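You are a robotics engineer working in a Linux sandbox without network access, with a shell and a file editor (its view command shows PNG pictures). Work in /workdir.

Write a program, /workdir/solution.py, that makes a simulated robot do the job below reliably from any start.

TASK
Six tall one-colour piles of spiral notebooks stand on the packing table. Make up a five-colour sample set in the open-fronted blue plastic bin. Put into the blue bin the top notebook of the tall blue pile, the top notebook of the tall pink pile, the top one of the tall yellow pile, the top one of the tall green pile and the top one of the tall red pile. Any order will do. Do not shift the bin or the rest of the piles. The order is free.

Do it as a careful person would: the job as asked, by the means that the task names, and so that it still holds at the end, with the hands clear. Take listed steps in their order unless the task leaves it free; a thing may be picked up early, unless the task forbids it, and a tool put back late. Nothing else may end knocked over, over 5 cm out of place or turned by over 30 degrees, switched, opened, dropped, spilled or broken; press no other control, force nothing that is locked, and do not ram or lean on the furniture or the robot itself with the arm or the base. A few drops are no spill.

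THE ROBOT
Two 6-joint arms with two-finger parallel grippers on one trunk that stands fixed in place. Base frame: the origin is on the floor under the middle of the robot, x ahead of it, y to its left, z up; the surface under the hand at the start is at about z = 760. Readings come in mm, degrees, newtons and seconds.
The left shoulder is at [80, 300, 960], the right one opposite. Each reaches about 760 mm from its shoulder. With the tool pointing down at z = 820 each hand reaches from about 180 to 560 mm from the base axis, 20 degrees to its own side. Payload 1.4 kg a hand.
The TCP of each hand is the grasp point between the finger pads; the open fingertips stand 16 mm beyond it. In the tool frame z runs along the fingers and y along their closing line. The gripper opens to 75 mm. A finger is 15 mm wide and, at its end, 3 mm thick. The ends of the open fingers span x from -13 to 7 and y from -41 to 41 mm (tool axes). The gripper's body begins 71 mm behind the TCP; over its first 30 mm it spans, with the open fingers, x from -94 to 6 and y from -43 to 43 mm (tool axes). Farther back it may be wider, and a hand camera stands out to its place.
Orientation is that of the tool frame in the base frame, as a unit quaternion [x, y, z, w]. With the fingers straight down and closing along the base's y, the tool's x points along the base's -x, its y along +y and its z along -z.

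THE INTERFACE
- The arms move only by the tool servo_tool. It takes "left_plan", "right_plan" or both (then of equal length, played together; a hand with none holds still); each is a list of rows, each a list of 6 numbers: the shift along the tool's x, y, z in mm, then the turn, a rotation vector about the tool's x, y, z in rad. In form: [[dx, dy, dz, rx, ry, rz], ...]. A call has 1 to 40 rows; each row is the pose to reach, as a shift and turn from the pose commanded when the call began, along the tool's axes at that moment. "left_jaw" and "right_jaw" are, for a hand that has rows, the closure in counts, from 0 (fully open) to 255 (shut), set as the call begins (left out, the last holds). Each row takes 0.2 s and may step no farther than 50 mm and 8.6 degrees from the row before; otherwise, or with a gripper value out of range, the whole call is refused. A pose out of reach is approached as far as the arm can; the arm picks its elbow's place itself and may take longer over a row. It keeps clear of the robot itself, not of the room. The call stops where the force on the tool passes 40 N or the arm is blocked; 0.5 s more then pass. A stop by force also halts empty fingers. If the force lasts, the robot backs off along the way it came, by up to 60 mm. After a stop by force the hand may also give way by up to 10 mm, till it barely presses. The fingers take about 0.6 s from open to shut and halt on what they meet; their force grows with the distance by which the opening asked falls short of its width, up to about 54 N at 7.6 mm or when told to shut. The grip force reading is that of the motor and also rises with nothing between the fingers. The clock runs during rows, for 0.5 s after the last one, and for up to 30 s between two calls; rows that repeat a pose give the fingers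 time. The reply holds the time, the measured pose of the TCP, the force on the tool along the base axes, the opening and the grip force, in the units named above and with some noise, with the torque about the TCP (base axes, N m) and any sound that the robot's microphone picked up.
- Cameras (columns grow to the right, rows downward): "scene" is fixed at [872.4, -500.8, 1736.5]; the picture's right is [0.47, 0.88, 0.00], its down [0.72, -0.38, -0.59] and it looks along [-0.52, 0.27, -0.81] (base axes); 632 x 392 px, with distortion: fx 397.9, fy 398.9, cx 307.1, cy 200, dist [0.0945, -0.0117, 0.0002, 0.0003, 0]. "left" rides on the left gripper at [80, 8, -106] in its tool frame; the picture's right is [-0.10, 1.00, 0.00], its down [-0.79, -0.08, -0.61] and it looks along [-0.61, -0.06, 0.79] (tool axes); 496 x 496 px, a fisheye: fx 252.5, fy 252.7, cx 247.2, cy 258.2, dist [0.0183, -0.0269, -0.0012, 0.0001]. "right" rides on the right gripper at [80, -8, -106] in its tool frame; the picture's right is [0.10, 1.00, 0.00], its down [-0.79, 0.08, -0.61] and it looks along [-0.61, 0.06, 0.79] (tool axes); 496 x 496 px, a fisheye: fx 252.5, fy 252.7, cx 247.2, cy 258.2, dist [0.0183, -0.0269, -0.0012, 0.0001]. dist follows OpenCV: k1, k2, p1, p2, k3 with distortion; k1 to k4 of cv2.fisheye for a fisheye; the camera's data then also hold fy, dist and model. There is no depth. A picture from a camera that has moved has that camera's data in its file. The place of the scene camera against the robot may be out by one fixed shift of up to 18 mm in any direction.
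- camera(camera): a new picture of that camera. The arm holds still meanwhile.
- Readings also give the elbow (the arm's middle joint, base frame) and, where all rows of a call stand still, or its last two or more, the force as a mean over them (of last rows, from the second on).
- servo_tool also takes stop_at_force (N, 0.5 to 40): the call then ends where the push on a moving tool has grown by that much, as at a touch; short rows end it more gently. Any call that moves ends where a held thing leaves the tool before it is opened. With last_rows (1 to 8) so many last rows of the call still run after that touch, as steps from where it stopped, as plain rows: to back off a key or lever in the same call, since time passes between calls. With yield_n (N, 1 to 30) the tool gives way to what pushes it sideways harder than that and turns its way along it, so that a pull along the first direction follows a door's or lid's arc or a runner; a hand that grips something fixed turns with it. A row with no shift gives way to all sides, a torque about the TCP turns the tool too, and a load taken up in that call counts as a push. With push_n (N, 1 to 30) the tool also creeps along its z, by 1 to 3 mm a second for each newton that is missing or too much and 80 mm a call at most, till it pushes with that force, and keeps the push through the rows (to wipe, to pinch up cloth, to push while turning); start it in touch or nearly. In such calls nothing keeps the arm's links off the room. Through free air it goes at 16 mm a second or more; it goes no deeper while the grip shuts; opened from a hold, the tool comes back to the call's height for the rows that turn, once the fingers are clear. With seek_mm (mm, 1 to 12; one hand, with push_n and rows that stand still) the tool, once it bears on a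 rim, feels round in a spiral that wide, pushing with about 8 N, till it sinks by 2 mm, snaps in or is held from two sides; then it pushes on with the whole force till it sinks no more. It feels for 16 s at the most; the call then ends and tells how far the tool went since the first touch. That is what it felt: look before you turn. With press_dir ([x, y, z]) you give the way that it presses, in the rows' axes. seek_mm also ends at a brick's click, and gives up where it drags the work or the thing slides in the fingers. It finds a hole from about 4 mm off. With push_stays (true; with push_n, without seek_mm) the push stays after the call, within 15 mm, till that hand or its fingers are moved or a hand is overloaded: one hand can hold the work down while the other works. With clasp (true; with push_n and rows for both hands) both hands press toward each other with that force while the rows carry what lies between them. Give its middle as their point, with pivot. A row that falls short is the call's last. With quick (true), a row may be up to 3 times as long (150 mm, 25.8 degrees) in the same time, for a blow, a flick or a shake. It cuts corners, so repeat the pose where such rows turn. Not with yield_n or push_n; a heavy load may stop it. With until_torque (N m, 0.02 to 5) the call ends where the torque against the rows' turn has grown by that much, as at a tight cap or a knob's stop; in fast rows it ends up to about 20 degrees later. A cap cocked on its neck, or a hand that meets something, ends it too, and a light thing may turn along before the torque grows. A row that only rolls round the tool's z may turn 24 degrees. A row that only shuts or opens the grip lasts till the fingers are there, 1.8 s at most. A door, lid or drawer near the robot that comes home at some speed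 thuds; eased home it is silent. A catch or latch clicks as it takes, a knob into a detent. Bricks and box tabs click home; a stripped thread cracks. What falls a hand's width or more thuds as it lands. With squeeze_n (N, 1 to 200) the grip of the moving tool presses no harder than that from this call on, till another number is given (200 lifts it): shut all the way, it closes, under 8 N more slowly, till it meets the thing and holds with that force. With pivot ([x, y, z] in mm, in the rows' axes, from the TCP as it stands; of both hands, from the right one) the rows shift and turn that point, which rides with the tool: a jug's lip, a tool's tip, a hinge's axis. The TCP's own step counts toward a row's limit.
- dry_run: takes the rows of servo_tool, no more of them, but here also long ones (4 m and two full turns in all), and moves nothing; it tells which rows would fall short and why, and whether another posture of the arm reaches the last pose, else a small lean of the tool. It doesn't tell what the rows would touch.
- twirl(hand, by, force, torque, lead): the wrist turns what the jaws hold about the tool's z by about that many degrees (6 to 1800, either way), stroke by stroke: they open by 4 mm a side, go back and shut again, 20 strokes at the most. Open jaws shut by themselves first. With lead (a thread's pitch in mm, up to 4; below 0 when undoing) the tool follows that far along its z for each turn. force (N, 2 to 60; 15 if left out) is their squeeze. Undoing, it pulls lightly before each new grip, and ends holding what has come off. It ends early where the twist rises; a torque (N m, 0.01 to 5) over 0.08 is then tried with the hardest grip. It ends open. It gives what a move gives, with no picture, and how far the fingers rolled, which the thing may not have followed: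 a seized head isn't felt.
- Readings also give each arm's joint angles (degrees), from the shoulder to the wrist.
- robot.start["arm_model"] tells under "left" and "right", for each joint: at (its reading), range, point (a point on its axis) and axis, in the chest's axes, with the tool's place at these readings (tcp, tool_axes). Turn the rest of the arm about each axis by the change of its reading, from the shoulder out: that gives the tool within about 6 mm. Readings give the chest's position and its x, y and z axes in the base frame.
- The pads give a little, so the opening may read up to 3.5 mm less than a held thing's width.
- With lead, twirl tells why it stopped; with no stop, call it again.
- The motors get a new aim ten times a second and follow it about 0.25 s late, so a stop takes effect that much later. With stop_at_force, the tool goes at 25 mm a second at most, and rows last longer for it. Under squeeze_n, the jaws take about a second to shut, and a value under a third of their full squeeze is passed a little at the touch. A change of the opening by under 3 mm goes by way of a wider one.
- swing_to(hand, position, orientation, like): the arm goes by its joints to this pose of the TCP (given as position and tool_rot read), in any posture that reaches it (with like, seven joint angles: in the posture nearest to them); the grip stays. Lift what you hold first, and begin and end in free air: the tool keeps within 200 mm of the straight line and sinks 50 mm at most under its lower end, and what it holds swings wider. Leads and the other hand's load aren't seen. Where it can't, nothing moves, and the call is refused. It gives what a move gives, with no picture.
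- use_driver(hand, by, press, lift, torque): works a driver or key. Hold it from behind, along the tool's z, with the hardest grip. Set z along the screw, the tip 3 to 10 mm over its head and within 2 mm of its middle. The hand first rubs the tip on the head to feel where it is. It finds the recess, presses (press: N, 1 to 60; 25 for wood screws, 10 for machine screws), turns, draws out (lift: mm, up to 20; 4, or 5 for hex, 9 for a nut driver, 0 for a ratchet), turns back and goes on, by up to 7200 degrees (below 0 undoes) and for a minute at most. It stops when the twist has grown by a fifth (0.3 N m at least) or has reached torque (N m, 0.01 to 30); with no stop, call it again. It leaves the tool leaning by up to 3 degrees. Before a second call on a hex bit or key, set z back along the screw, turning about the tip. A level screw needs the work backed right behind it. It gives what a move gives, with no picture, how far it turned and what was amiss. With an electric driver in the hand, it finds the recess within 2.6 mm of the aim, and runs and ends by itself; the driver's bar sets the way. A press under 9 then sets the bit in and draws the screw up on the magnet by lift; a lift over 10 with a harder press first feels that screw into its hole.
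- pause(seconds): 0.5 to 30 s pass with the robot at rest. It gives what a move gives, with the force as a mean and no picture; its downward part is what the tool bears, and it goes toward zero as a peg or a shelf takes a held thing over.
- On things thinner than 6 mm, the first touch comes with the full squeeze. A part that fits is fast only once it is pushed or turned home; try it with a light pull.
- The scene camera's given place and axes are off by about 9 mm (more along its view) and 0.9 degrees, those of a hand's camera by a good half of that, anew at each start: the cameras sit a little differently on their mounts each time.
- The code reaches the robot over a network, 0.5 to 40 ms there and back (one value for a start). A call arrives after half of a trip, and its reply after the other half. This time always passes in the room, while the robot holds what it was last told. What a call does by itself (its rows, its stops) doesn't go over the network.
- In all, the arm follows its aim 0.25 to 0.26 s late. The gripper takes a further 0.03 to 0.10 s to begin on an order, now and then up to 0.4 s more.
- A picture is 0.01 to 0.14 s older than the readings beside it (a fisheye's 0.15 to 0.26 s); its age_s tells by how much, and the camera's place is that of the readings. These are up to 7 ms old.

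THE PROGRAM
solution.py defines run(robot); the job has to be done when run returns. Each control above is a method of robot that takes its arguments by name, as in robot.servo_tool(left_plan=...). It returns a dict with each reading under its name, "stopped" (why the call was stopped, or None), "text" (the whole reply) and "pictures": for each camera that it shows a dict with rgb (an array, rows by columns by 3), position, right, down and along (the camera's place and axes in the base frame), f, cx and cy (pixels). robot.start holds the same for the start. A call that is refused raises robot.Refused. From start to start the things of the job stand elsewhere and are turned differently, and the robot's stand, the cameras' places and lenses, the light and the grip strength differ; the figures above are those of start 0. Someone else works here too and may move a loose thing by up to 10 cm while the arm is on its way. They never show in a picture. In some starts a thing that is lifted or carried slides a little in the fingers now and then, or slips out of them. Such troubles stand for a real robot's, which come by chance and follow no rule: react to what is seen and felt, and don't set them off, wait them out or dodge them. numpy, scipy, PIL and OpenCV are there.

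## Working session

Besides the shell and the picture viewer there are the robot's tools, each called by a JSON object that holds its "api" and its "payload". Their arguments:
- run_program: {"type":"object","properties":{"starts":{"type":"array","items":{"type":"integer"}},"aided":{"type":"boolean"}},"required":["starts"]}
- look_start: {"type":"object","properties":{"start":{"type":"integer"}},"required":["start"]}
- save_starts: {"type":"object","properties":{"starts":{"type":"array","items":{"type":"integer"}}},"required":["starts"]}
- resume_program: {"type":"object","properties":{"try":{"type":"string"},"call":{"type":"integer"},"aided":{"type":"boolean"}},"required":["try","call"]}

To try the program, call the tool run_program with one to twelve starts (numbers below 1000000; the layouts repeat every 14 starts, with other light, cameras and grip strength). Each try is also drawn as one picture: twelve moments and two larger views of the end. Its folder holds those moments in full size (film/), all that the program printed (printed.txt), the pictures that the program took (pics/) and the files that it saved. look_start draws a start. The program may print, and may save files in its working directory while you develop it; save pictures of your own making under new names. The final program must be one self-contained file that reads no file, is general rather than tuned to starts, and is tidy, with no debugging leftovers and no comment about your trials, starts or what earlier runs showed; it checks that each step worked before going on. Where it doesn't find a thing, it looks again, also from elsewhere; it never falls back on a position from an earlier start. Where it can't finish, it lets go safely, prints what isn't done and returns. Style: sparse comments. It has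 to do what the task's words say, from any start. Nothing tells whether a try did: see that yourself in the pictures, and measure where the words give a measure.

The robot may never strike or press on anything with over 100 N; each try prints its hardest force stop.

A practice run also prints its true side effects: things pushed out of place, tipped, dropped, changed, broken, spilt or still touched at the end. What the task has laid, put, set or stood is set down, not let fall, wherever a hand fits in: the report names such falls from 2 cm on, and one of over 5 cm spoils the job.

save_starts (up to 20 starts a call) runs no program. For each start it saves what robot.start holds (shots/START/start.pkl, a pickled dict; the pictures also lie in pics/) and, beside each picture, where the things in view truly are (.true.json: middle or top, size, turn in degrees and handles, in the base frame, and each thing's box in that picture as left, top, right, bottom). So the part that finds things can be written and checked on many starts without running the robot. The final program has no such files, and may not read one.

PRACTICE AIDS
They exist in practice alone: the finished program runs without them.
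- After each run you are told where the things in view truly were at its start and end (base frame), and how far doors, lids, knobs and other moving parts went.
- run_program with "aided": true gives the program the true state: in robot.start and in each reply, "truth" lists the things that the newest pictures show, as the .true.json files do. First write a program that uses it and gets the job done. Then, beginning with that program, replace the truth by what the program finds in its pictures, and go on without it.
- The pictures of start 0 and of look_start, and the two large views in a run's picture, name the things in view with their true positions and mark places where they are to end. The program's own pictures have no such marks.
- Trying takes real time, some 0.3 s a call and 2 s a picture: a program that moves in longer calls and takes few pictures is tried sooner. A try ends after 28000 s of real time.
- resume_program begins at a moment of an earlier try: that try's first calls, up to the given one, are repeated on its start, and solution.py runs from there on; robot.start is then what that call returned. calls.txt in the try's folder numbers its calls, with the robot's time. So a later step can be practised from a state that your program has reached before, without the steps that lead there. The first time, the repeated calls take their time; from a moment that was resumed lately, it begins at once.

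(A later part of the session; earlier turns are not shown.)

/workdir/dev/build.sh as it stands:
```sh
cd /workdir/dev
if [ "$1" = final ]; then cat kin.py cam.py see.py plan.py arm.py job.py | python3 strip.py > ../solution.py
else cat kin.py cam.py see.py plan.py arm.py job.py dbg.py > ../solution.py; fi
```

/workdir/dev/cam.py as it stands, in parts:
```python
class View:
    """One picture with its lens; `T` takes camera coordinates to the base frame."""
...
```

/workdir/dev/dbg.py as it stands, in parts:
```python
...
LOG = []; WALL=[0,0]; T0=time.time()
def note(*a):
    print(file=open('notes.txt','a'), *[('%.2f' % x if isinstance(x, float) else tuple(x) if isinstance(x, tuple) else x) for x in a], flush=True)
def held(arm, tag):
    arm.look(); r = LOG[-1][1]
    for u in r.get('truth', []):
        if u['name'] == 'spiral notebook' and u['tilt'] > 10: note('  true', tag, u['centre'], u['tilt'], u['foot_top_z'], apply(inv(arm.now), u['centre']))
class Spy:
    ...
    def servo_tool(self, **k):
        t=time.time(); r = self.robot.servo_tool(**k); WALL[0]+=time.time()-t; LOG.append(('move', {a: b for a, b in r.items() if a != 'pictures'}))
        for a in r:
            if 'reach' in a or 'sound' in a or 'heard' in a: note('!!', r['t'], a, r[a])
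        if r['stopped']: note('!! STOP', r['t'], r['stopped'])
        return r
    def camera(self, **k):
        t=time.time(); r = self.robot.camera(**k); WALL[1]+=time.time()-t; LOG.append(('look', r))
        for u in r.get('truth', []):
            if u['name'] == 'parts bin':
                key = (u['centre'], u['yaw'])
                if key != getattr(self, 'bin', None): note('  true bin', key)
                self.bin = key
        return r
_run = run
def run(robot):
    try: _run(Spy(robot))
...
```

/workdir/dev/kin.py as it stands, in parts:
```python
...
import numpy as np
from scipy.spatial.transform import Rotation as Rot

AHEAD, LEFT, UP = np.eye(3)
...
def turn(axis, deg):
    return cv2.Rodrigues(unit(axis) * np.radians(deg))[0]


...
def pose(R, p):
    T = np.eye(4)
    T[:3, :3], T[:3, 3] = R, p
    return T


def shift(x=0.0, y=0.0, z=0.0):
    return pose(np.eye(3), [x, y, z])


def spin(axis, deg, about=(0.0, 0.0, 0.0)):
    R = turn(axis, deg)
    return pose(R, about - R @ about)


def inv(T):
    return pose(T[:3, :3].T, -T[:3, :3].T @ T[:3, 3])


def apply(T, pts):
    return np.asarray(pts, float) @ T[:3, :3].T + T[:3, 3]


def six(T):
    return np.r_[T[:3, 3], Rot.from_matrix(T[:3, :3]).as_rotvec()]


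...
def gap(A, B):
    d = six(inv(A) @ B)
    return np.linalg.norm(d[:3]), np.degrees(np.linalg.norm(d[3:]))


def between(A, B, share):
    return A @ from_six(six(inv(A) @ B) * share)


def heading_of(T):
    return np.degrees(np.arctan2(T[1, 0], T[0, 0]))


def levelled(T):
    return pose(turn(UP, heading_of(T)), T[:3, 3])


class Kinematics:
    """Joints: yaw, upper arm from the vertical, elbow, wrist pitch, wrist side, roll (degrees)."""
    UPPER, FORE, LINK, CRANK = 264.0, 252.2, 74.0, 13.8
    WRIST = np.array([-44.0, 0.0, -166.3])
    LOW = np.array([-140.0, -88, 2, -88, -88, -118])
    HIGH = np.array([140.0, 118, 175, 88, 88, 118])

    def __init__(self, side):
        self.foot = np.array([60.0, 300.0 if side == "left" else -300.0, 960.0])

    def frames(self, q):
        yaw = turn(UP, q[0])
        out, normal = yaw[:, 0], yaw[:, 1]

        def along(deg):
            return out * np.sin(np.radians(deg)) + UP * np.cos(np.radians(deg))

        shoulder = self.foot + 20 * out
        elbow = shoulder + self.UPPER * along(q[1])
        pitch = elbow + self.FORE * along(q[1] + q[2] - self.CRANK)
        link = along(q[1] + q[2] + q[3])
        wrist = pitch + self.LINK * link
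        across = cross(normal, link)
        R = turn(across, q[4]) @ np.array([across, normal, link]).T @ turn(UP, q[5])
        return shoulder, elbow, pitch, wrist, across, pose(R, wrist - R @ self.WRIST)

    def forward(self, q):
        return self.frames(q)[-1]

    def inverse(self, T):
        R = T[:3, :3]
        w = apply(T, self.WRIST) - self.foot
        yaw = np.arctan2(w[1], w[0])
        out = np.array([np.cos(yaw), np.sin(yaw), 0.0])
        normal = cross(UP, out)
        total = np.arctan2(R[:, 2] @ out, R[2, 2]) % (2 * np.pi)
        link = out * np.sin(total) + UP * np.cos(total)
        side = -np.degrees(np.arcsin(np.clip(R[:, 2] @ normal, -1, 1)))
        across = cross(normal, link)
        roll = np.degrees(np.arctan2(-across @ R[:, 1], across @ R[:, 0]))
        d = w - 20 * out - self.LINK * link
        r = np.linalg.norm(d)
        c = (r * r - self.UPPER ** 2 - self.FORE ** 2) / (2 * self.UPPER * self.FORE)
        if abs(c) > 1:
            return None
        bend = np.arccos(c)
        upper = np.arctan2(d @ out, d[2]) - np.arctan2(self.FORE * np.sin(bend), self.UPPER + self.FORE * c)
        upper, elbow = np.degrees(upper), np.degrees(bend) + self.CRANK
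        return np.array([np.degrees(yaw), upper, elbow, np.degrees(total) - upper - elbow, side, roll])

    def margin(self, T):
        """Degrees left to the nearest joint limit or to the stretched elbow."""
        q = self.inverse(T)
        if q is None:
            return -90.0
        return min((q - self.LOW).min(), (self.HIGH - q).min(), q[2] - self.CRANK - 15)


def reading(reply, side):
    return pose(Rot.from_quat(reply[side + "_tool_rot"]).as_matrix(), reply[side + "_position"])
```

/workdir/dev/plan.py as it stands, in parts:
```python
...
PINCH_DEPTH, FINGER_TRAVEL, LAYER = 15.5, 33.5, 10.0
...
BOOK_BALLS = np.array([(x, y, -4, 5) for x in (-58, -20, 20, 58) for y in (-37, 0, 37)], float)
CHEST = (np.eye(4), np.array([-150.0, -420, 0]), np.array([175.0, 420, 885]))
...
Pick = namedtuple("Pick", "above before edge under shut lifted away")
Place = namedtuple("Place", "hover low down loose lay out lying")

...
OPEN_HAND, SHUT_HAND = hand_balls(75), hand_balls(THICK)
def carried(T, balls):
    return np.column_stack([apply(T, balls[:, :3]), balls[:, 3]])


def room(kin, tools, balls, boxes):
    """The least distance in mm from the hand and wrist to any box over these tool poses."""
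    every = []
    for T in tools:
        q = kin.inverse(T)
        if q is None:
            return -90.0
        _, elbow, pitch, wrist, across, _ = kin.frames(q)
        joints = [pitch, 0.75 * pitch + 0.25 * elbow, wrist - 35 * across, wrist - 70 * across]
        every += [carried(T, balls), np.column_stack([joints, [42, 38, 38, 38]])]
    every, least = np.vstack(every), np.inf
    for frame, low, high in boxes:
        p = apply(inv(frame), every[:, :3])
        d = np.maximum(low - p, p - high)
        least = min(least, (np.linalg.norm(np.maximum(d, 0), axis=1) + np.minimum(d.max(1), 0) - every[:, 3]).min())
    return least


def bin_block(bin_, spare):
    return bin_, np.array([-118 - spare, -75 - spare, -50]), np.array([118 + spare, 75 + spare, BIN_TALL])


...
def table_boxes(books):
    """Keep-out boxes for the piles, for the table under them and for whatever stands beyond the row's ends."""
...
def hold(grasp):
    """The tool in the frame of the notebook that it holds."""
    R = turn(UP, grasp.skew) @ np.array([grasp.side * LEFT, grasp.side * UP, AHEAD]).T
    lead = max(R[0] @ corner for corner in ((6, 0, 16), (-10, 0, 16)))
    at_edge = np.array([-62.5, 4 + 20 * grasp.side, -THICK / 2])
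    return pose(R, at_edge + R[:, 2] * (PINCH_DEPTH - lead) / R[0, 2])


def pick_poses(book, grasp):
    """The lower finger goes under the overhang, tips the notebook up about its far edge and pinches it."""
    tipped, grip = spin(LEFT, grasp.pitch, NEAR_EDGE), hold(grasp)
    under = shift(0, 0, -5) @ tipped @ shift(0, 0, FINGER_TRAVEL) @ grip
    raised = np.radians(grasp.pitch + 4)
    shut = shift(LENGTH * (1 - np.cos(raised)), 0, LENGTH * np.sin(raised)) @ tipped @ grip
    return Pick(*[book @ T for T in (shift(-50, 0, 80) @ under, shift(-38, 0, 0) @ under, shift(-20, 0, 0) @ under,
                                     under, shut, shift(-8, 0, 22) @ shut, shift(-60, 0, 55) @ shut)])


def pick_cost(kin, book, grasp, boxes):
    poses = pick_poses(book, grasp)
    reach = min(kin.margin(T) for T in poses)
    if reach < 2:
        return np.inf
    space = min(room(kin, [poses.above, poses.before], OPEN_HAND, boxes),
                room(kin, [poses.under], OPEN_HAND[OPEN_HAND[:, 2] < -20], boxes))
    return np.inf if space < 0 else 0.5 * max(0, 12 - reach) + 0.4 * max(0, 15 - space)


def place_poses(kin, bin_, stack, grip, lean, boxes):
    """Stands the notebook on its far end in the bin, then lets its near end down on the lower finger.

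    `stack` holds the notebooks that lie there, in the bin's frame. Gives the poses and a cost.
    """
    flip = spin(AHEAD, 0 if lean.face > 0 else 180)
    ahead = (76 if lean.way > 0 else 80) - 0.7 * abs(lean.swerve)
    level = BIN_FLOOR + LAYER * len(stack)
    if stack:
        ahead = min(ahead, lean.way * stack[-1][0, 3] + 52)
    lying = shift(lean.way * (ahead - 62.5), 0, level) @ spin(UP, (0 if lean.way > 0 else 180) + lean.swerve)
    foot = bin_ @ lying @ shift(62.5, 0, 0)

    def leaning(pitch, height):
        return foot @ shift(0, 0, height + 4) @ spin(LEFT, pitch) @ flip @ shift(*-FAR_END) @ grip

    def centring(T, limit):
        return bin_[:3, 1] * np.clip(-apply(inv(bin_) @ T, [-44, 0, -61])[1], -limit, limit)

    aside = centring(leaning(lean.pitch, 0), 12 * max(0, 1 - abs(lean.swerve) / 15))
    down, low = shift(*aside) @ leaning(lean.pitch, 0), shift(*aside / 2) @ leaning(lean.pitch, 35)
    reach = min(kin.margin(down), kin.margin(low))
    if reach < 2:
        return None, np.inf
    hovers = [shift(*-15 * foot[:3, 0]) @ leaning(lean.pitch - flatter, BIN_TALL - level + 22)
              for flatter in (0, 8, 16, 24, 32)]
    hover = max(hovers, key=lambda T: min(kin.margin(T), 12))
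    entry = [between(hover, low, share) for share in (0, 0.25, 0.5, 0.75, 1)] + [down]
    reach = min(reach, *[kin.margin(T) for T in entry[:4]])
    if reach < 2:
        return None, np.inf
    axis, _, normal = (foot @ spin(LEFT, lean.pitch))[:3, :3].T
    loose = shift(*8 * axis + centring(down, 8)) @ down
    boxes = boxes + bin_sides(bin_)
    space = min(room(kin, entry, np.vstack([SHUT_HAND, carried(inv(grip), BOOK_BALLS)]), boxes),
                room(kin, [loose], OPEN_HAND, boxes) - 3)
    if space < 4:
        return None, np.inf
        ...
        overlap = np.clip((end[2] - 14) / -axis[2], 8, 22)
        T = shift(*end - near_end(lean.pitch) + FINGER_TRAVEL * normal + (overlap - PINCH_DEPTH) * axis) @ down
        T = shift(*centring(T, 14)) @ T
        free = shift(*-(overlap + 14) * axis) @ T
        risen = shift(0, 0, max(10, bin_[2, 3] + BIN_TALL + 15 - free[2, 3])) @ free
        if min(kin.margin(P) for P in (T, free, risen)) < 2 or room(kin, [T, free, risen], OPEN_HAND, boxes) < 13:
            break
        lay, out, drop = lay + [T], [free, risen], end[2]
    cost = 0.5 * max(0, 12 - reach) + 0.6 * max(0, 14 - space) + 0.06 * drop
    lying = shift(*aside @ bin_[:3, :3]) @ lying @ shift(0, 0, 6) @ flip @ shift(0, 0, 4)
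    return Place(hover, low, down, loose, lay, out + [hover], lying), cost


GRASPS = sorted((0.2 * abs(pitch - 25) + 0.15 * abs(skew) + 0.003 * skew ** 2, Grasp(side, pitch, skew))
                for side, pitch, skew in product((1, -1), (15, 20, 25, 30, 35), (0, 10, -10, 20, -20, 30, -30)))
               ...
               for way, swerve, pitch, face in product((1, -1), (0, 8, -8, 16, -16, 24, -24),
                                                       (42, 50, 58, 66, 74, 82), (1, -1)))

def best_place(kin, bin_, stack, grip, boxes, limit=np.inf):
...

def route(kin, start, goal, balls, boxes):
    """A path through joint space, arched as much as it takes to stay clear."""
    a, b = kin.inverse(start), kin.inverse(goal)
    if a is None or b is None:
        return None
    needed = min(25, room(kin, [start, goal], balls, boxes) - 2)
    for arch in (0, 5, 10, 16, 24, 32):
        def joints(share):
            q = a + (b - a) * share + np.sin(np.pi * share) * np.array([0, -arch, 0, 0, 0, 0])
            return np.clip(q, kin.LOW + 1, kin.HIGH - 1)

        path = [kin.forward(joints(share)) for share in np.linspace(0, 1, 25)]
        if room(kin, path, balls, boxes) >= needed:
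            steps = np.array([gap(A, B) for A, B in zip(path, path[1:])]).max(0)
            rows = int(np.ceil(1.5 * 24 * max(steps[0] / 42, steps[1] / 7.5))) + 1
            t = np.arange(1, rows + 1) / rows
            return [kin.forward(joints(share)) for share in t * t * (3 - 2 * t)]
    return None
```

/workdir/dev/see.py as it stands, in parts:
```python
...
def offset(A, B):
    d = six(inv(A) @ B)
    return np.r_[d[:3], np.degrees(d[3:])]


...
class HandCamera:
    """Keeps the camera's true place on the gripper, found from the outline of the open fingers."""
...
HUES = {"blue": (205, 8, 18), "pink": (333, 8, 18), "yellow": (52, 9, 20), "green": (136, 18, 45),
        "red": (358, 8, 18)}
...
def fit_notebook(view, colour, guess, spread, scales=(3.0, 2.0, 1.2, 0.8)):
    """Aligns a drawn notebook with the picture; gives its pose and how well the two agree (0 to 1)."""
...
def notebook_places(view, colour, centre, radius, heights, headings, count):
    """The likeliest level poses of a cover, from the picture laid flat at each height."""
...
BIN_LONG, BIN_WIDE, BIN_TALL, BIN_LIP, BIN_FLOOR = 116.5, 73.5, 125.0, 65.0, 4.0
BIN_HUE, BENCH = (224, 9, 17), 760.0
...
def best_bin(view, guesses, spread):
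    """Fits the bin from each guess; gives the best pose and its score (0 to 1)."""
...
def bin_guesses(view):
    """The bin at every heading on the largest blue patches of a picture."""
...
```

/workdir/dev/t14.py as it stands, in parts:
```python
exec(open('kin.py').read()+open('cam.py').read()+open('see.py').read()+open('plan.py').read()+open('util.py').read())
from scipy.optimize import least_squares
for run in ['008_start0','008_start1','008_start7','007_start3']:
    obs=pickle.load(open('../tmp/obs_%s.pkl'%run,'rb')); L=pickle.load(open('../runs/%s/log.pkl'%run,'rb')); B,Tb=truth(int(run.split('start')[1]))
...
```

```bash
cd /workdir/dev && cat t11.py && python3 - <<'EOF'
k=open('kin.py').read()
k=k.replace('''from scipy.spatial''','''from scipy.optimize import least_squares
from scipy.spatial''')
k=k.replace('''    """Joints: yaw, upper arm from the vertical, elbow, wrist pitch, wrist side, roll (degrees)."""''',
'''    """Joints as read, in degrees: yaw, upper arm, elbow, wrist pitch, wrist side, roll; `bias` makes them true."""''')
k=k.replace("LOW = np.array([-140.0, -88, 2, -88, -88, -118])","LOW = np.array([-140.0, -88, 20, -88, -88, -118])")
k=k.replace('''960.0])

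    def frames(self, q):
''','''960.0])
        self.bias = np.zeros(6)

    def frames(self, q):
        q = q + self.bias
''')
k=k.replace('''        c = (r * r - self.UPPER ** 2 - self.FORE ** 2) / (2 * self.UPPER * self.FORE)
        if abs(c) > 1:
            return None
''','''        c = np.clip((r * r - self.UPPER ** 2 - self.FORE ** 2) / (2 * self.UPPER * self.FORE), -1, 1)
''')
k=k.replace("np.degrees(total) - upper - elbow, side, roll])","np.degrees(total) - upper - elbow, side, roll]) - self.bias")
k=k.replace('''        if q is None:
            return -90.0
        return min((q - self.LOW).min(), (self.HIGH - q).min(), q[2] - self.CRANK - 15)''','''        return min((q - self.LOW).min(), (self.HIGH - q).min(), q[2] + min(0, self.bias[2]) - self.CRANK - 15)''')
open('kin.py','w').write(k)

p=open('plan.py').read()
p=p.replace('''        q = kin.inverse(T)
        if q is None:
            return -90.0
        _, elbow, pitch, wrist, across, _ = kin.frames(q)''','''        _, elbow, pitch, wrist, across, _ = kin.frames(kin.inverse(T))''')
p=p.replace("under = shift(0, 0, -5) @","under = shift(0, 0, -8) @").replace("shift(-50, 0, 80) @ under","shift(-50, 0, 85) @ under")
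p=p.replace("    if reach < 2:\n        return np.inf","    if reach < 3:\n        return np.inf")
p=p.replace('''    ahead = (76 if lean.way > 0 else 80) - 0.7 * abs(lean.swerve)
    level = BIN_FLOOR + LAYER * len(stack)
    if stack:
        ahead = min(ahead, lean.way * stack[-1][0, 3] + 52)
''','''    ends = [lean.way * T[0, 3] + 62.5 for T in stack]
    ahead = min([90 - 0.7 * abs(lean.swerve)] + [end - 12 for end in ends[-1:] if end > 70])
    level, lowest = (BIN_FLOOR + LAYER * sum(end + doubt > ahead for end in ends) for doubt in (10, -10))
''')
p=p.replace('''    reach = min(kin.margin(down), kin.margin(low))
    if reach < 2:''','''    deepest = shift(*bin_[:3, 2] * (lowest - level - 10)) @ down
    reach = min(kin.margin(down), kin.margin(low))
    if reach < 3:''')
p=p.replace('''entry[:4]])
    if reach < 2:''','''entry[:4]])
    if reach < 3:''')
p=p.replace('"hover low down loose lay out lying"','"hover low down deepest loose lay out lying"').replace("Place(hover, low, down, loose","Place(hover, low, down, deepest, loose")
p=p.replace("    cost = 0.5 * max(0, 12 - reach) + 0.6 * max(0, 14 - space) + 0.06 * drop","    cost = 0.5 * max(0, 12 - reach) + 0.6 * max(0, 14 - space) + 0.06 * drop + 0.1 * (level - lowest)")
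p=p.replace("(42, 50, 58, 66, 74, 82)","(42, 50, 58, 66, 74)")
a=p.index('def route')
p=p[:a]+'''def route(kin, start, goal, balls, boxes):
    """A path through joint space, arched as much as it takes to stay clear."""
    needed = min(25, room(kin, [kin.forward(start), kin.forward(goal)], balls, boxes) - 2)
    for arch in (0, 5, 10, 16, 24, 32):
        def joints(share):
            q = start + (goal - start) * share + np.sin(np.pi * share) * np.array([0, -arch, 0, 0, 0, 0])
            return np.clip(q, kin.LOW, kin.HIGH)

        path = [kin.forward(joints(share)) for share in np.linspace(0, 1, 25)]
        if room(kin, path, balls, boxes) >= needed:
            steps = np.array([gap(A, B) for A, B in zip(path, path[1:])]).max(0)
            rows = int(np.ceil(1.5 * 24 * max(steps[0] / 40, steps[1] / 7))) + 1
            t = np.arange(1, rows + 1) / rows
            return [joints(share) for share in t * t * (3 - 2 * t)]
    return None
'''
open('plan.py','w').write(p)
EOF
```

```text
exec(open('kin.py').read()+open('cam.py').read()+open('see.py').read()+open('plan.py').read()+open('util.py').read())
import time
K={s:Kinematics(s) for s in ('left','right')}
def choose(book,bin_,stack,boxes):
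    best=None,np.inf; memo={}
    for base,g in GRASPS:
        for s,k in K.items():
            if base>=best[1]: return best
            c=base+pick_cost(k,book,g,boxes+[bin_block(bin_,20)])
            if c>=best[1]: continue
            key=(s,g.side,g.skew)
            if key not in memo: memo[key]=best_place(k,bin_,stack,hold(g),boxes,best[1]-base)
            lean,P,pc=memo[key]
            if P and c+pc<best[1]: best=(s,g,lean,P,c-base),c+pc
    return best
if __name__=='__main__':
  for i in LAY:
    B,b=truth(i); stack=[]; boxes=table_boxes(B.values())+[CHEST]
    for c in ['blue','pink','yellow','green','red']:
        t=time.time(); p,cost=choose(B[c],b,stack,boxes)
        if p is None: print(i,c,'NONE',time.time()-t); continue
        s,g,lean,P,pc=p; stack.append(P.lying); k=K[s]
        r=route(k,pick_poses(B[c],g).away,P.hover,np.vstack([SHUT_HAND,carried(inv(hold(g)),BOOK_BALLS)]),boxes+[bin_block(b,20)])
        print(i,c,s,tuple(g),tuple(lean),'cost %.1f pick %.1f'%(cost,pc),'lay',len(P.lay),'end',lean.pitch-15-5*len(P.lay),P.lying[:3,3],r and len(r),'%.1fs'%(time.time()-t))
```

```bash
cd /workdir/dev && cp arm.py arm1.py && cp job.py job1.py && cat > arm.py <<'EOF'


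class Setback(Exception):
    """A step did not work out."""


class Arm:
    """Follows the commanded joints (`aim`) and the measured ones (`joints`); soft joints keep the two apart."""

    def __init__(self, robot, side):
        self.robot, self.side = robot, side
        self.motors, self.kin = Kinematics(side), Kinematics(side)
        self.read(robot.start)
        self.aim = self.joints
        self.camera = HandCamera(robot.start["pictures"][side], self.now)
        self.camera.view(robot.start["pictures"][side], self.now, self.opening)
        self.sightings, self.way_back = [], []

    @property
    def now(self):
        return self.kin.forward(self.joints)

    @property
    def rest(self):
        return self.kin.forward(np.array([30 if self.side == "left" else -30, -5, 95, 60, 0, 0]))

    def read(self, reply):
        self.joints = self.motors.inverse(reading(reply, self.side))
        self.opening = reply[self.side + "_finger_gap"]

    def holds(self):
        return 5.5 < self.opening < 11

    def play(self, path, **options):
        """Runs through these joint aims; tells whether a touch that was asked for ended it."""
        for first in range(0, len(path), 40):
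            part = np.clip(path[first:first + 40], Kinematics.LOW + 0.5, Kinematics.HIGH - 0.5)
            start, lag = inv(self.motors.forward(self.aim)), self.aim - self.joints
            rows = [six(start @ self.motors.forward(q)).tolist() for q in part]
            try:
                reply = self.robot.servo_tool(**{self.side + "_plan": rows}, **options)
            except self.robot.Refused as refusal:
                raise Setback(f"the {self.side} arm refused a move: {refusal}") from None
            self.read(reply)
            self.aim = self.joints + np.clip(lag, -2, 2) if reply["stopped"] else part[-1]
            if reply["stopped"] and "stop_at_force" not in options:
                raise Setback(f"the {self.side} arm stopped: {reply['stopped']}")
            if reply["stopped"]:
                return True
        return False

    def grip(self, jaw, rows=4):
        self.play([self.aim] * rows, **{self.side + "_jaw": jaw})

    def glide(self, *goals, step=20.0, **options):
        """Straight lines through the goals, allowing for the present lag."""
        path, lag = [self.now], self.aim - self.joints
        for goal in goals:
            start = path[-1]
            far, angle = gap(start, goal)
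            rows = int(max(far / step, angle / 5)) + 1
            path += [between(start, goal, (i + 1) / rows) for i in range(rows)]
        return self.play([self.kin.inverse(T) + lag for T in path[1:] + path[-1:]], **options)

    def settle(self, goal, within, step=20.0, tries=5):
        for _ in range(tries):
            if max(gap(self.now, goal)) < within:
                return
            self.glide(goal, step=step)
        if gap(self.now, goal)[0] > within + 4:
            raise Setback(f"the {self.side} arm does not get where it should")

    def travel(self, goal, balls, boxes):
        for rise in (0, 30, 40):
            if rise:
                self.glide(shift(0, 0, rise) @ self.now)
            path = route(self.kin, self.joints, self.kin.inverse(goal), balls, boxes)
            if path is not None:
                return self.play(np.array(path + path[-1:]) + self.aim - self.joints)
        raise Setback(f"the {self.side} arm has no clear way")

    def look(self):
        picture = self.robot.camera(camera=self.side)["pictures"][self.side]
        self.joints = self.motors.inverse(View(picture).T @ inv(self.camera.given))
        return self.camera.view(picture, self.now, self.opening)

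    def learn(self, seen, expected, spread):
        """Refits the joints' bias to things seen where they are roughly known; gives `seen` under the new bias."""
        relative = inv(self.now) @ seen
        self.sightings.append((self.joints, relative, expected, spread))

        def misses(bias):
            each = [offset(known, self.motors.forward(q + bias) @ T) / s for q, T, known, s in self.sightings]
            return np.concatenate(each + [bias / 3])

        self.kin.bias = least_squares(misses, self.kin.bias, bounds=(-8, 8), loss="soft_l1").x
        return self.now @ relative
EOF
cat > job.py <<'EOF'


PILE_TOP = 912.0


def side_by_side(A, B):
    x, y, _ = apply(inv(A), B[:3, 3])
    return 70 < abs(y) < 560 and abs(x) < 25 + 0.12 * abs(y) and gap(levelled(A), levelled(B))[1] < 21


def find_piles(view):
    """The top notebook of each pile in the scene picture; those that stand in one row count more."""
    found = {c: notebook_places(view, c, (550, 0), 700, [PILE_TOP], range(-90, 91, 10), 3) for c in HUES}

    def merit(colour, score, T):
        beside = [max([s for s, other in found[c] if side_by_side(T, other)], default=0) for c in HUES if c != colour]
        return score + 0.3 * sum(beside)

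    best = {c: max([(merit(c, s, T), T) for s, T in found[c]], key=lambda f: f[0], default=(0, None)) for c in HUES}
    return {c: T for c, (score, T) in best.items() if score > 1.0}


def notebook_near(view, colour, guess, radius):
    x, y, z = guess[:3, 3]
    headings = heading_of(guess) + np.array([-10, 0, 10])
    places = notebook_places(view, colour, (x, y), radius, z + np.array([-28, -14, 0, 14, 28]), headings, 3)
    fits = [fit_notebook(view, colour, T, [30, 30, 30, 5, 5, 10]) for _, T in places]
    return max(fits, key=lambda fit: fit[1], default=(guess, 0.0))


def bin_near(view, guess, radius):
    steps = np.arange(-radius, radius + 1, 45)
    T, score = best_bin(view, [guess @ shift(x, y) for x in steps for y in steps], [30, 30, 12, 3, 3, 10])
    if radius and T is not None:
        again = [standing(T) @ spin(UP, deg) for deg in (-12, 0, 12)]
        T, score = best_bin(view, again + [T], [30, 30, 12, 3, 3, 10])
    return T, score


def standing(bin_):
    return pose(turn(UP, heading_of(bin_)), [bin_[0, 3], bin_[1, 3], BENCH])


class Job:
    def __init__(self, robot):
        self.robot = robot
        self.arms = [Arm(robot, "left"), Arm(robot, "right")]
        self.active = None
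        self.bin, self.books, self.stack, self.done = None, {}, [], []

    def scene(self):
        return View(self.robot.camera(camera="scene")["pictures"]["scene"])

    def boxes(self):
        return table_boxes(self.books.values()) + [CHEST]

    def travel(self, arm, goal, grip=None):
        if self.active not in (None, arm):
            self.travel(self.active, self.active.rest)
        self.active = arm
        balls = OPEN_HAND if grip is None else np.vstack([SHUT_HAND, carried(inv(grip), BOOK_BALLS)])
        arm.travel(goal, balls, self.boxes() + [bin_block(self.bin, 20)])

    def survey(self):
        view = View(self.robot.start["pictures"]["scene"])
        self.bin = standing(best_bin(view, bin_guesses(view), [60, 60, 10, 1, 1, 40])[0])
        self.books = find_piles(view)
        for arm in self.arms:
            arm.glide(shift(0, 0, 90) @ arm.now)
            self.travel(arm, arm.rest)
            self.active = None

    def choose(self, book):
        """The arm, grasp and placing that suit both this notebook and the bin best."""
        boxes, places = self.boxes(), {}
        best, least = None, np.inf
        for (base, grasp), arm in product(GRASPS, self.arms):
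            base += 1.5 * (self.active not in (None, arm))
            if base >= least:
                continue
            cost = base + pick_cost(arm.kin, book, grasp, boxes + [bin_block(self.bin, 20)])
            key = arm, grasp.side, grasp.skew
            if cost < least and key not in places:
                places[key] = best_place(arm.kin, self.bin, self.stack, hold(grasp), boxes, least - base)
            if cost < least and places[key][0] and cost + places[key][2] < least:
                best, least = (arm, grasp, places[key][1]), cost + places[key][2]
        if best is None:
            raise Setback("no arm reaches both the notebook and the bin")
        note("choose", best[0].side, best[1], least)
        return best

    def see_bin(self, arm, guess, radius):
        view = arm.look()
        T, score = bin_near(view, guess, radius)
        note("bin", score, offset(guess, T) if T is not None else None)
        if score < 0.5:
            raise Setback("the bin is not where it seemed to be")
        same = not arm.sightings or (gap(T, guess)[0] < 40 and gap(T, guess)[1] < 12)
        T = arm.learn(T, self.bin if same else standing(T), np.array([20, 20, 4, 2, 2, 4]))
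        self.bin = standing(T)
        note("   bias", arm.kin.bias, offset(self.bin, T))
        return T

    def approach(self, colour):
        for _ in range(4):
            guess = self.books[colour]
            arm, grasp, placing = self.choose(guess)
            if not arm.sightings:
                self.travel(arm, shift(0, 0, 20) @ placing.hover)
                self.see_bin(arm, self.bin, 90)
                continue
            self.travel(arm, pick_poses(guess, grasp).above)
            view = arm.look()
            book, score = notebook_near(view, colour, guess, 60)
            note("above", colour, arm.side, grasp, score, offset(guess, book))
            if score < 0.5:
                raise Setback("the notebook is not where it seemed to be")
            for other in HUES.keys() - self.books.keys():
                T, score = notebook_near(view, other, levelled(book), 250)
                note("other", other, score, T[:3, 3])
                if score > 0.55 and side_by_side(book, T):
                    self.books[other] = levelled(T)
            book = arm.learn(book, guess, np.array([20, 20, 12, 3, 3, 5]))
            note("   bias", arm.kin.bias, offset(guess, book), book[:3, 3])
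            self.books[colour] = levelled(book)
            if gap(guess, book)[0] < 50 and pick_cost(arm.kin, book, grasp, [bin_block(self.bin, 10)]) < 7:
                return arm, grasp, book
        raise Setback("no steady view of the notebook")

    def pick(self, colour):
        arm, grasp, book = self.approach(colour)
        for stage, within in (("before", 4), ("edge", 2), ("under", 2)):
            goal = getattr(pick_poses(book, grasp), stage)
            arm.settle(goal, within, step=20 if stage == "before" else 8)
            seen, score = fit_notebook(arm.look(), colour, book, [10, 10, 10, 3, 3, 4])
            note(stage, score, offset(book, seen), offset(goal, arm.now))
            if score < 0.55:
                raise Setback("lost sight of the notebook")
            book = seen
        poses = pick_poses(book, grasp)
        arm.settle(poses.under, 2.5, step=8)
        arm.settle(poses.shut, 3, step=8)
        arm.grip(255)
        note("gap", arm.opening)
        if not arm.holds():
            raise Setback("the pinch missed")
        arm.glide(poses.lifted, poses.away, step=15)
        held(arm, "away")
        return arm, hold(grasp)

    def place(self, arm, grip, colour):
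        lean, poses, _ = best_place(arm.kin, self.bin, self.stack, grip, self.boxes())
        note(lean, len(poses.lay))
        self.travel(arm, poses.hover, grip)
        bin_ = self.see_bin(arm, self.bin, 90)
        lean, poses, cost = best_place(arm.kin, bin_, self.stack, grip, self.boxes())
        note(lean, cost, len(poses.lay))
        arm.settle(poses.hover, 6)
        arm.settle(poses.low, 5, tries=3)
        bin_ = self.see_bin(arm, bin_, 0)
        poses = place_poses(arm.kin, bin_, self.stack, grip, lean, self.boxes())[0] or poses
        arm.settle(shift(0, 0, 14) @ poses.down, 3, step=10, tries=3)
        held(arm, "near")
        touched = arm.glide(poses.deepest, step=1.5, stop_at_force=4)
        note("touched", touched, (arm.now - poses.down)[:3, 3], poses.lying[2, 3] + 750)
        held(arm, "down")
        lift = shift(0, 0, np.clip(arm.now[2, 3] - poses.down[2, 3], -12, 8))
        arm.glide(lift @ poses.loose, step=3, **{arm.side + "_jaw": 200})
        held(arm, "loose")
        arm.grip(0, 3)
        note("opened", offset(poses.loose, arm.now))
        if poses.lay:
            arm.glide(*poses.lay, step=8)
            note("laid", offset(poses.lay[-1], arm.now))
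            held(arm, "laid")
        arm.glide(*poses.out, step=15)
        view = arm.look()
        bin_, score = bin_near(view, bin_, 0)
        T, score = notebook_near(view, colour, bin_ @ poses.lying, 40)
        note("lying", score, offset(poses.lying, inv(bin_) @ T), poses.lying[:3, 3], len(poses.lay))
        self.stack.append(inv(bin_) @ T if score > 0.5 else poses.lying)


def run(robot):
    job = Job(robot)
    job.survey()
    left = list(HUES)
    while left:
        colour = next(c for c in left if c in job.books)
        left.remove(colour)
        arm, grip = job.pick(colour)
        job.place(arm, grip, colour)
    job.travel(job.active, job.active.rest)
EOF
python3 - <<'EOF'
s=open('dbg.py').read()
s=s.replace("if u['name'] == 'spiral notebook' and u['tilt'] > 10:","if u['name'] == 'spiral notebook' and 10 < u['tilt'] < 170:")
s=s.replace("LOG.append(('move', {a: b for a, b in r.items() if a != 'pictures'}))","LOG.append(('move', dict({a: b for a, b in r.items() if a != 'pictures'}, order=k)))")
s=s.replace("_run = run\n","""_play = Arm.play
def play(self, path, **k):
    try: return _play(self, path, **k)
    finally: LOG[-1][1].update(aim=self.aim, joints=self.joints, side=self.side)
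Arm.play = play
_run = run
""")
open('dbg.py','w').write(s)
s=open('t11.py').read().replace("r=route(k,pick_poses(B[c],g).away,P.hover,","r=route(k,k.inverse(pick_poses(B[c],g).away),k.inverse(P.hover),").replace("stack.append(P.lying)","stack.append(shift(12*lean.way)@P.lying)")
s=s.replace("""        print(i,c,s,tuple(g),tuple(lean),'cost %.1f pick %.1f'%(cost,pc),'lay',len(P.lay),'end',lean.pitch-15-5*len(P.lay),P.lying[:3,3],r and len(r),'%.1fs'%(time.time()-t))""","""        print(i if c=='blue' else '|',s[0],*g,'/',*lean,'c%.0f L%d'%(cost,len(P.lay)),'' if r else 'NOROUTE','%.0fs'%(time.time()-t),end='\\n' if c=='red' else ' ')""")
open('t11.py','w').write(s)
EOF
sh build.sh; python3 t11.py
```

```text
0 r 1 25 -10 / -1 0 58 1 c7 L2  1s | r -1 25 0 / -1 -8 66 -1 c9 L4  1s | r -1 25 0 / -1 -8 66 -1 c9 L4  1s | r -1 25 10 / -1 0 74 -1 c8 L9  0s | r -1 15 10 / -1 0 74 -1 c10 L9  1s
1 r 1 25 0 / -1 0 66 1 c4 L5  1s | r 1 25 0 / -1 0 74 1 c3 L8  1s | r 1 20 0 / -1 0 74 1 c4 L9  1s | l -1 25 0 / 1 8 58 1 c5 L2  1s | l -1 25 0 / 1 0 66 1 c3 L6  0s
2 r 1 25 -20 / -1 -8 66 1 c11 L2  1s | r -1 25 20 / 1 8 66 1 c11 L2  1s | r -1 25 20 / 1 8 58 1 c10 L1  1s | r -1 25 20 / 1 8 58 1 c9 L2  1s | r -1 25 20 / 1 8 58 1 c9 L3  1s
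3 r -1 25 0 / 1 8 58 1 c5 L2  1s | l 1 25 0 / 1 0 58 1 c4 L4  1s | l -1 25 0 / 1 0 66 1 c2 L8  0s | l -1 25 0 / 1 0 58 1 c1 L7  0s | l -1 25 0 / 1 0 58 1 c1 L7  0s
5 r -1 25 10 / 1 0 50 1 c7 L0  1s | l 1 25 0 / 1 0 58 1 c3 L4  1s | l 1 25 0 / 1 0 66 1 c2 L8  0s | l 1 25 0 / 1 0 58 1 c2 L7  0s | l 1 25 0 / 1 0 58 1 c3 L7  1s
6 r 1 25 0 / 1 0 58 1 c4 L3  1s | r 1 25 0 / 1 0 50 1 c5 L2  1s | l 1 25 0 / 1 0 58 1 c5 L5  0s | l 1 25 0 / 1 0 58 1 c4 L7  1s | l 1 25 -10 / 1 0 58 1 c5 L7  1s
7 l 1 25 0 / -1 -8 58 1 c12 L0  3s | l 1 25 0 / -1 -16 58 1 c11 L0  3s | l 1 25 0 / -1 -8 58 1 c8 L1  2s | l 1 25 0 / -1 -8 58 1 c8 L2  2s | l 1 25 0 / -1 -8 58 1 c7 L2  2s
8 r 1 25 0 / 1 0 58 1 c4 L3  1s | r 1 25 0 / 1 0 58 1 c4 L4  1s | l 1 35 -10 / 1 0 58 1 c8 L4  1s | l 1 25 -10 / 1 0 58 1 c5 L5  1s | l 1 25 -10 / 1 0 58 1 c5 L7  1s
9 r 1 25 0 / -1 0 66 1 c4 L5  0s | r 1 25 0 / -1 0 66 1 c4 L5  1s | r 1 15 0 / -1 0 66 1 c5 L6  1s | l -1 25 0 / 1 8 58 1 c5 L2  1s | l -1 25 0 / 1 0 66 1 c3 L6  0s
10 r -1 25 0 / -1 0 66 1 c4 L5  1s | r -1 25 0 / -1 0 74 1 c3 L8  0s | r -1 30 0 / -1 0 74 1 c5 L9  0s | r -1 25 0 / -1 0 74 1 c2 L10  0s | r -1 15 10 / -1 0 74 1 c6 L10  0s
12 r 1 25 0 / -1 0 66 1 c4 L5  1s | r 1 25 0 / -1 0 74 1 c3 L8  1s | r 1 20 0 / -1 0 74 1 c4 L9  1s | l -1 25 0 / 1 8 58 1 c5 L2  1s | l -1 25 0 / 1 0 58 1 c5 L4  1s
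13 r -1 25 10 / 1 0 58 1 c6 L2  0s | r -1 25 10 / 1 0 58 1 c6 L3  1s | r -1 25 10 / 1 0 50 1 c5 L2  0s | r -1 25 10 / 1 0 50 1 c5 L3  0s | r -1 15 20 / 1 0 58 1 c11 L4  1s
```

{"api": "run_program", "payload": {"starts": [0,4,7,11], "aided": true}}

```text
start 0: the program ran to its end; ended at 294 s after 189 calls; force stops 0; side effects: yellow notebook was dropped, not set down; spiral notebook was let fall 6 cm into its place; picture: runs/009_start0/film.png
truly, at the start (base frame, mm): spiral notebook middle [417.0, -523.0, 906.0], turned 45.0 degrees; parts bin middle [425.0, 8.0, 822.0], turned -159.0 degrees; spiral notebook middle [494.0, -454.0, 906.0], turned 45.0 degrees; spiral notebook middle [570.0, -370.0, 896.0], turned 45.0 degrees; spiral notebook middle [736.0, -210.0, 924.0], turned 45.0 degrees; spiral notebook middle [654.0, -284.0, 916.0], turned 45.0 degrees; far ear of the mailer box flap middle [158.0, -581.0, 826.0], turned to 0.0 degrees (shut 95.0, open 0.0); mailer box flap middle [238.0, -655.0, 826.0], turned to 0.1 degrees (shut 100.0, open 0.0); wrapped exercise book pack middle [187.0, -727.0, 854.0], turned -113.0 degrees; exercise book middle [163.0, -739.0, 832.0], turned -115.0 degrees; notebook cover middle [420.0, -520.0, 910.0], turned to -0.0 degrees (shut 0.0, open 185.0); near ear of the mailer box flap middle [325.0, -719.0, 826.0], turned to 0.0 degrees (shut 95.0, open 0.0); mailer box lid middle [138.0, -776.0, 826.0], turned to -0.0 degrees (shut 0.0, open 170.0); spiral notebook middle [432.0, -547.0, 895.0], turned 55.0 degrees; stiff spiral notebook middle [435.0, -545.0, 878.0], turned 55.0 degrees; notebook cover middle [434.0, -543.0, 900.0], turned to -0.0 degrees (shut 0.0, open 185.0)
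truly, at the end (base frame, mm): parts bin middle [425.0, 8.0, 822.0], turned -159.0 degrees; spiral notebook middle [416.0, 13.0, 790.0], turned 22.0 degrees; spiral notebook middle [416.0, 41.0, 811.0], turned 18.0 degrees; spiral notebook middle [413.0, 18.0, 801.0], turned 4.0 degrees; notebook cover middle [434.0, -544.0, 900.0], turned to -0.0 degrees (shut 0.0, open 185.0); spiral notebook middle [431.0, -548.0, 896.0], turned 55.0 degrees; notebook cover middle [440.0, -538.0, 891.0], turned to -0.0 degrees (shut 0.0, open 185.0); spiral notebook middle [443.0, -533.0, 887.0], turned -123.0 degrees; stiff spiral notebook middle [434.0, -546.0, 878.0], turned 55.0 degrees; stiff spiral notebook middle [445.0, -533.0, 870.0], turned -124.0 degrees; spiral notebook middle [513.0, -469.0, 896.0], turned 50.0 degrees; notebook cover middle [516.0, -465.0, 900.0], turned to -0.0 degrees (shut 0.0, open 185.0); stiff spiral notebook middle [437.0, -546.0, 861.0], turned 55.0 degrees; notebook cover middle [518.0, -459.0, 891.0], turned to -0.0 degrees (shut 0.0, open 185.0); stiff spiral notebook middle [448.0, -533.0, 852.0], turned -125.0 degrees; stiff spiral notebook middle [514.0, -468.0, 878.0], turned 51.0 degrees
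truly, parts that move: far ear of the mailer box flap turns from 95 (shut) to 0 (open) degrees: 0 at the start, 0 to 0 on the way, 0 at the end; mailer box flap turns from 100 (shut) to 0 (open) degrees: 0.1 at the start, 0.1 to 0.1 on the way, 0.1 at the end; notebook cover turns from 0 (shut) to 185 (open) degrees: -0 at the start, -0 to -0 on the way, -0 at the end; near ear of the mailer box flap turns from 95 (shut) to 0 (open) degrees: 0 at the start, 0 to 0 on the way, 0 at the end; mailer box lid turns from 0 (shut) to 170 (open) degrees: -0 at the start, -0 to -0 on the way, -0 at the end; notebook cover turns from 0 (shut) to 185 (open) degrees: -0 at the start, -0 to -0 on the way, -0 at the end; notebook cover turns from 0 (shut) to 185 (open) degrees: -0 at the start, -0 to -0 on the way, -0 at the end; notebook cover turns from 0 (shut) to 185 (open) degrees: -0 at the start, -0 to -0 on the way, -0 at the end

start 4: the simulator could not run this start; take another

start 7: the program ran to its end; ended at 142 s after 91 calls; force stops 0; side effects: yellow notebook is still touched; yellow notebook cover is still touched; picture: runs/009_start7/film.png
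truly, at the start (base frame, mm): spiral notebook middle [715.0, -25.0, 906.0], turned 90.0 degrees; parts bin middle [457.0, 362.0, 822.0], turned 100.0 degrees; spiral notebook middle [720.0, 78.0, 906.0], turned 90.0 degrees; spiral notebook middle [715.0, 192.0, 896.0], turned 90.0 degrees; spiral notebook middle [719.0, 422.0, 924.0], turned 90.0 degrees; spiral notebook middle [714.0, 312.0, 916.0], turned 90.0 degrees; far ear of the mailer box flap middle [572.0, -249.0, 826.0], turned to 0.0 degrees (shut 95.0, open 0.0); mailer box flap middle [681.0, -245.0, 826.0], turned to 0.1 degrees (shut 100.0, open 0.0); exercise book middle [688.0, -357.0, 832.0], turned -70.0 degrees; wrapped exercise book pack middle [696.0, -332.0, 854.0], turned -68.0 degrees; notebook cover middle [714.0, 317.0, 919.0], turned to -0.0 degrees (shut 0.0, open 185.0); mailer box lid middle [696.0, -401.0, 826.0], turned to -0.0 degrees (shut 0.0, open 170.0); mailer box middle [696.0, -398.0, 792.0], turned 95.0 degrees; notebook cover middle [715.0, 196.0, 900.0], turned to -0.0 degrees (shut 0.0, open 185.0); notebook cover middle [732.0, 323.0, 900.0], turned to -0.0 degrees (shut 0.0, open 185.0); spiral notebook middle [732.0, 328.0, 896.0], turned -90.0 degrees
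truly, at the end (base frame, mm): parts bin middle [457.0, 362.0, 822.0], turned 100.0 degrees; spiral notebook middle [498.0, 369.0, 780.0], turned 93.0 degrees; spiral notebook middle [674.0, 191.0, 986.0], turned 89.0 degrees; spiral notebook middle [719.0, 422.0, 924.0], turned 90.0 degrees; spiral notebook middle [714.0, 312.0, 916.0], turned 90.0 degrees; notebook cover middle [676.0, 196.0, 990.0], turned to -0.0 degrees (shut 0.0, open 185.0); notebook cover middle [714.0, 317.0, 919.0], turned to -0.0 degrees (shut 0.0, open 185.0); notebook cover middle [734.0, 198.0, 892.0], turned to -0.0 degrees (shut 0.0, open 185.0); spiral notebook middle [734.0, 203.0, 888.0], turned -89.0 degrees; notebook cover middle [737.0, 192.0, 883.0], turned to -0.0 degrees (shut 0.0, open 185.0); spiral notebook middle [737.0, 187.0, 878.0], turned 92.0 degrees; spiral notebook middle [735.0, 312.0, 905.0], turned 91.0 degrees; notebook cover middle [735.0, 317.0, 909.0], turned to -0.0 degrees (shut 0.0, open 185.0); stiff spiral notebook middle [740.0, 204.0, 870.0], turned -88.0 degrees; notebook cover middle [732.0, 323.0, 900.0], turned to -0.0 degrees (shut 0.0, open 185.0); stiff spiral notebook middle [735.0, 311.0, 887.0], turned 91.0 degrees
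truly, parts that move: far ear of the mailer box flap turns from 95 (shut) to 0 (open) degrees: 0 at the start, 0 to 0 on the way, 0 at the end; mailer box flap turns from 100 (shut) to 0 (open) degrees: 0.1 at the start, 0.1 to 0.1 on the way, 0.1 at the end; notebook cover turns from 0 (shut) to 185 (open) degrees: -0 at the start, -0 to -0 on the way, -0 at the end; mailer box lid turns from 0 (shut) to 170 (open) degrees: -0 at the start, -0 to -0 on the way, -0 at the end; notebook cover turns from 0 (shut) to 185 (open) degrees: -0 at the start, -0 to -0 on the way, -0 at the end; notebook cover turns from 0 (shut) to 185 (open) degrees: -0 at the start, -0 to -0 on the way, -0 at the end; notebook cover turns from 0 (shut) to 185 (open) degrees: -0 at the start, -0 to -0 on the way, -0 at the end; notebook cover turns from 0 (shut) to 185 (open) degrees: -0 at the start, -0 to -0 on the way, -0 at the end
Traceback (most recent call last):
  File "solution.py", line 1035, in run
    try: _run(Spy(robot))
         ~~~~^^^^^^^^^^^^
  File "solution.py", line 999, in run
    job.place(arm, grip, colour)
    ~~~~~~~~~^^^^^^^^^^^^^^^^^^^
  File "solution.py", line 960, in place
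    note(lean, len(poses.lay))
                   ^^^^^^^^^
AttributeError: 'NoneType' object has no attribute 'lay'

start 11: the simulator could not run this start; take another
```

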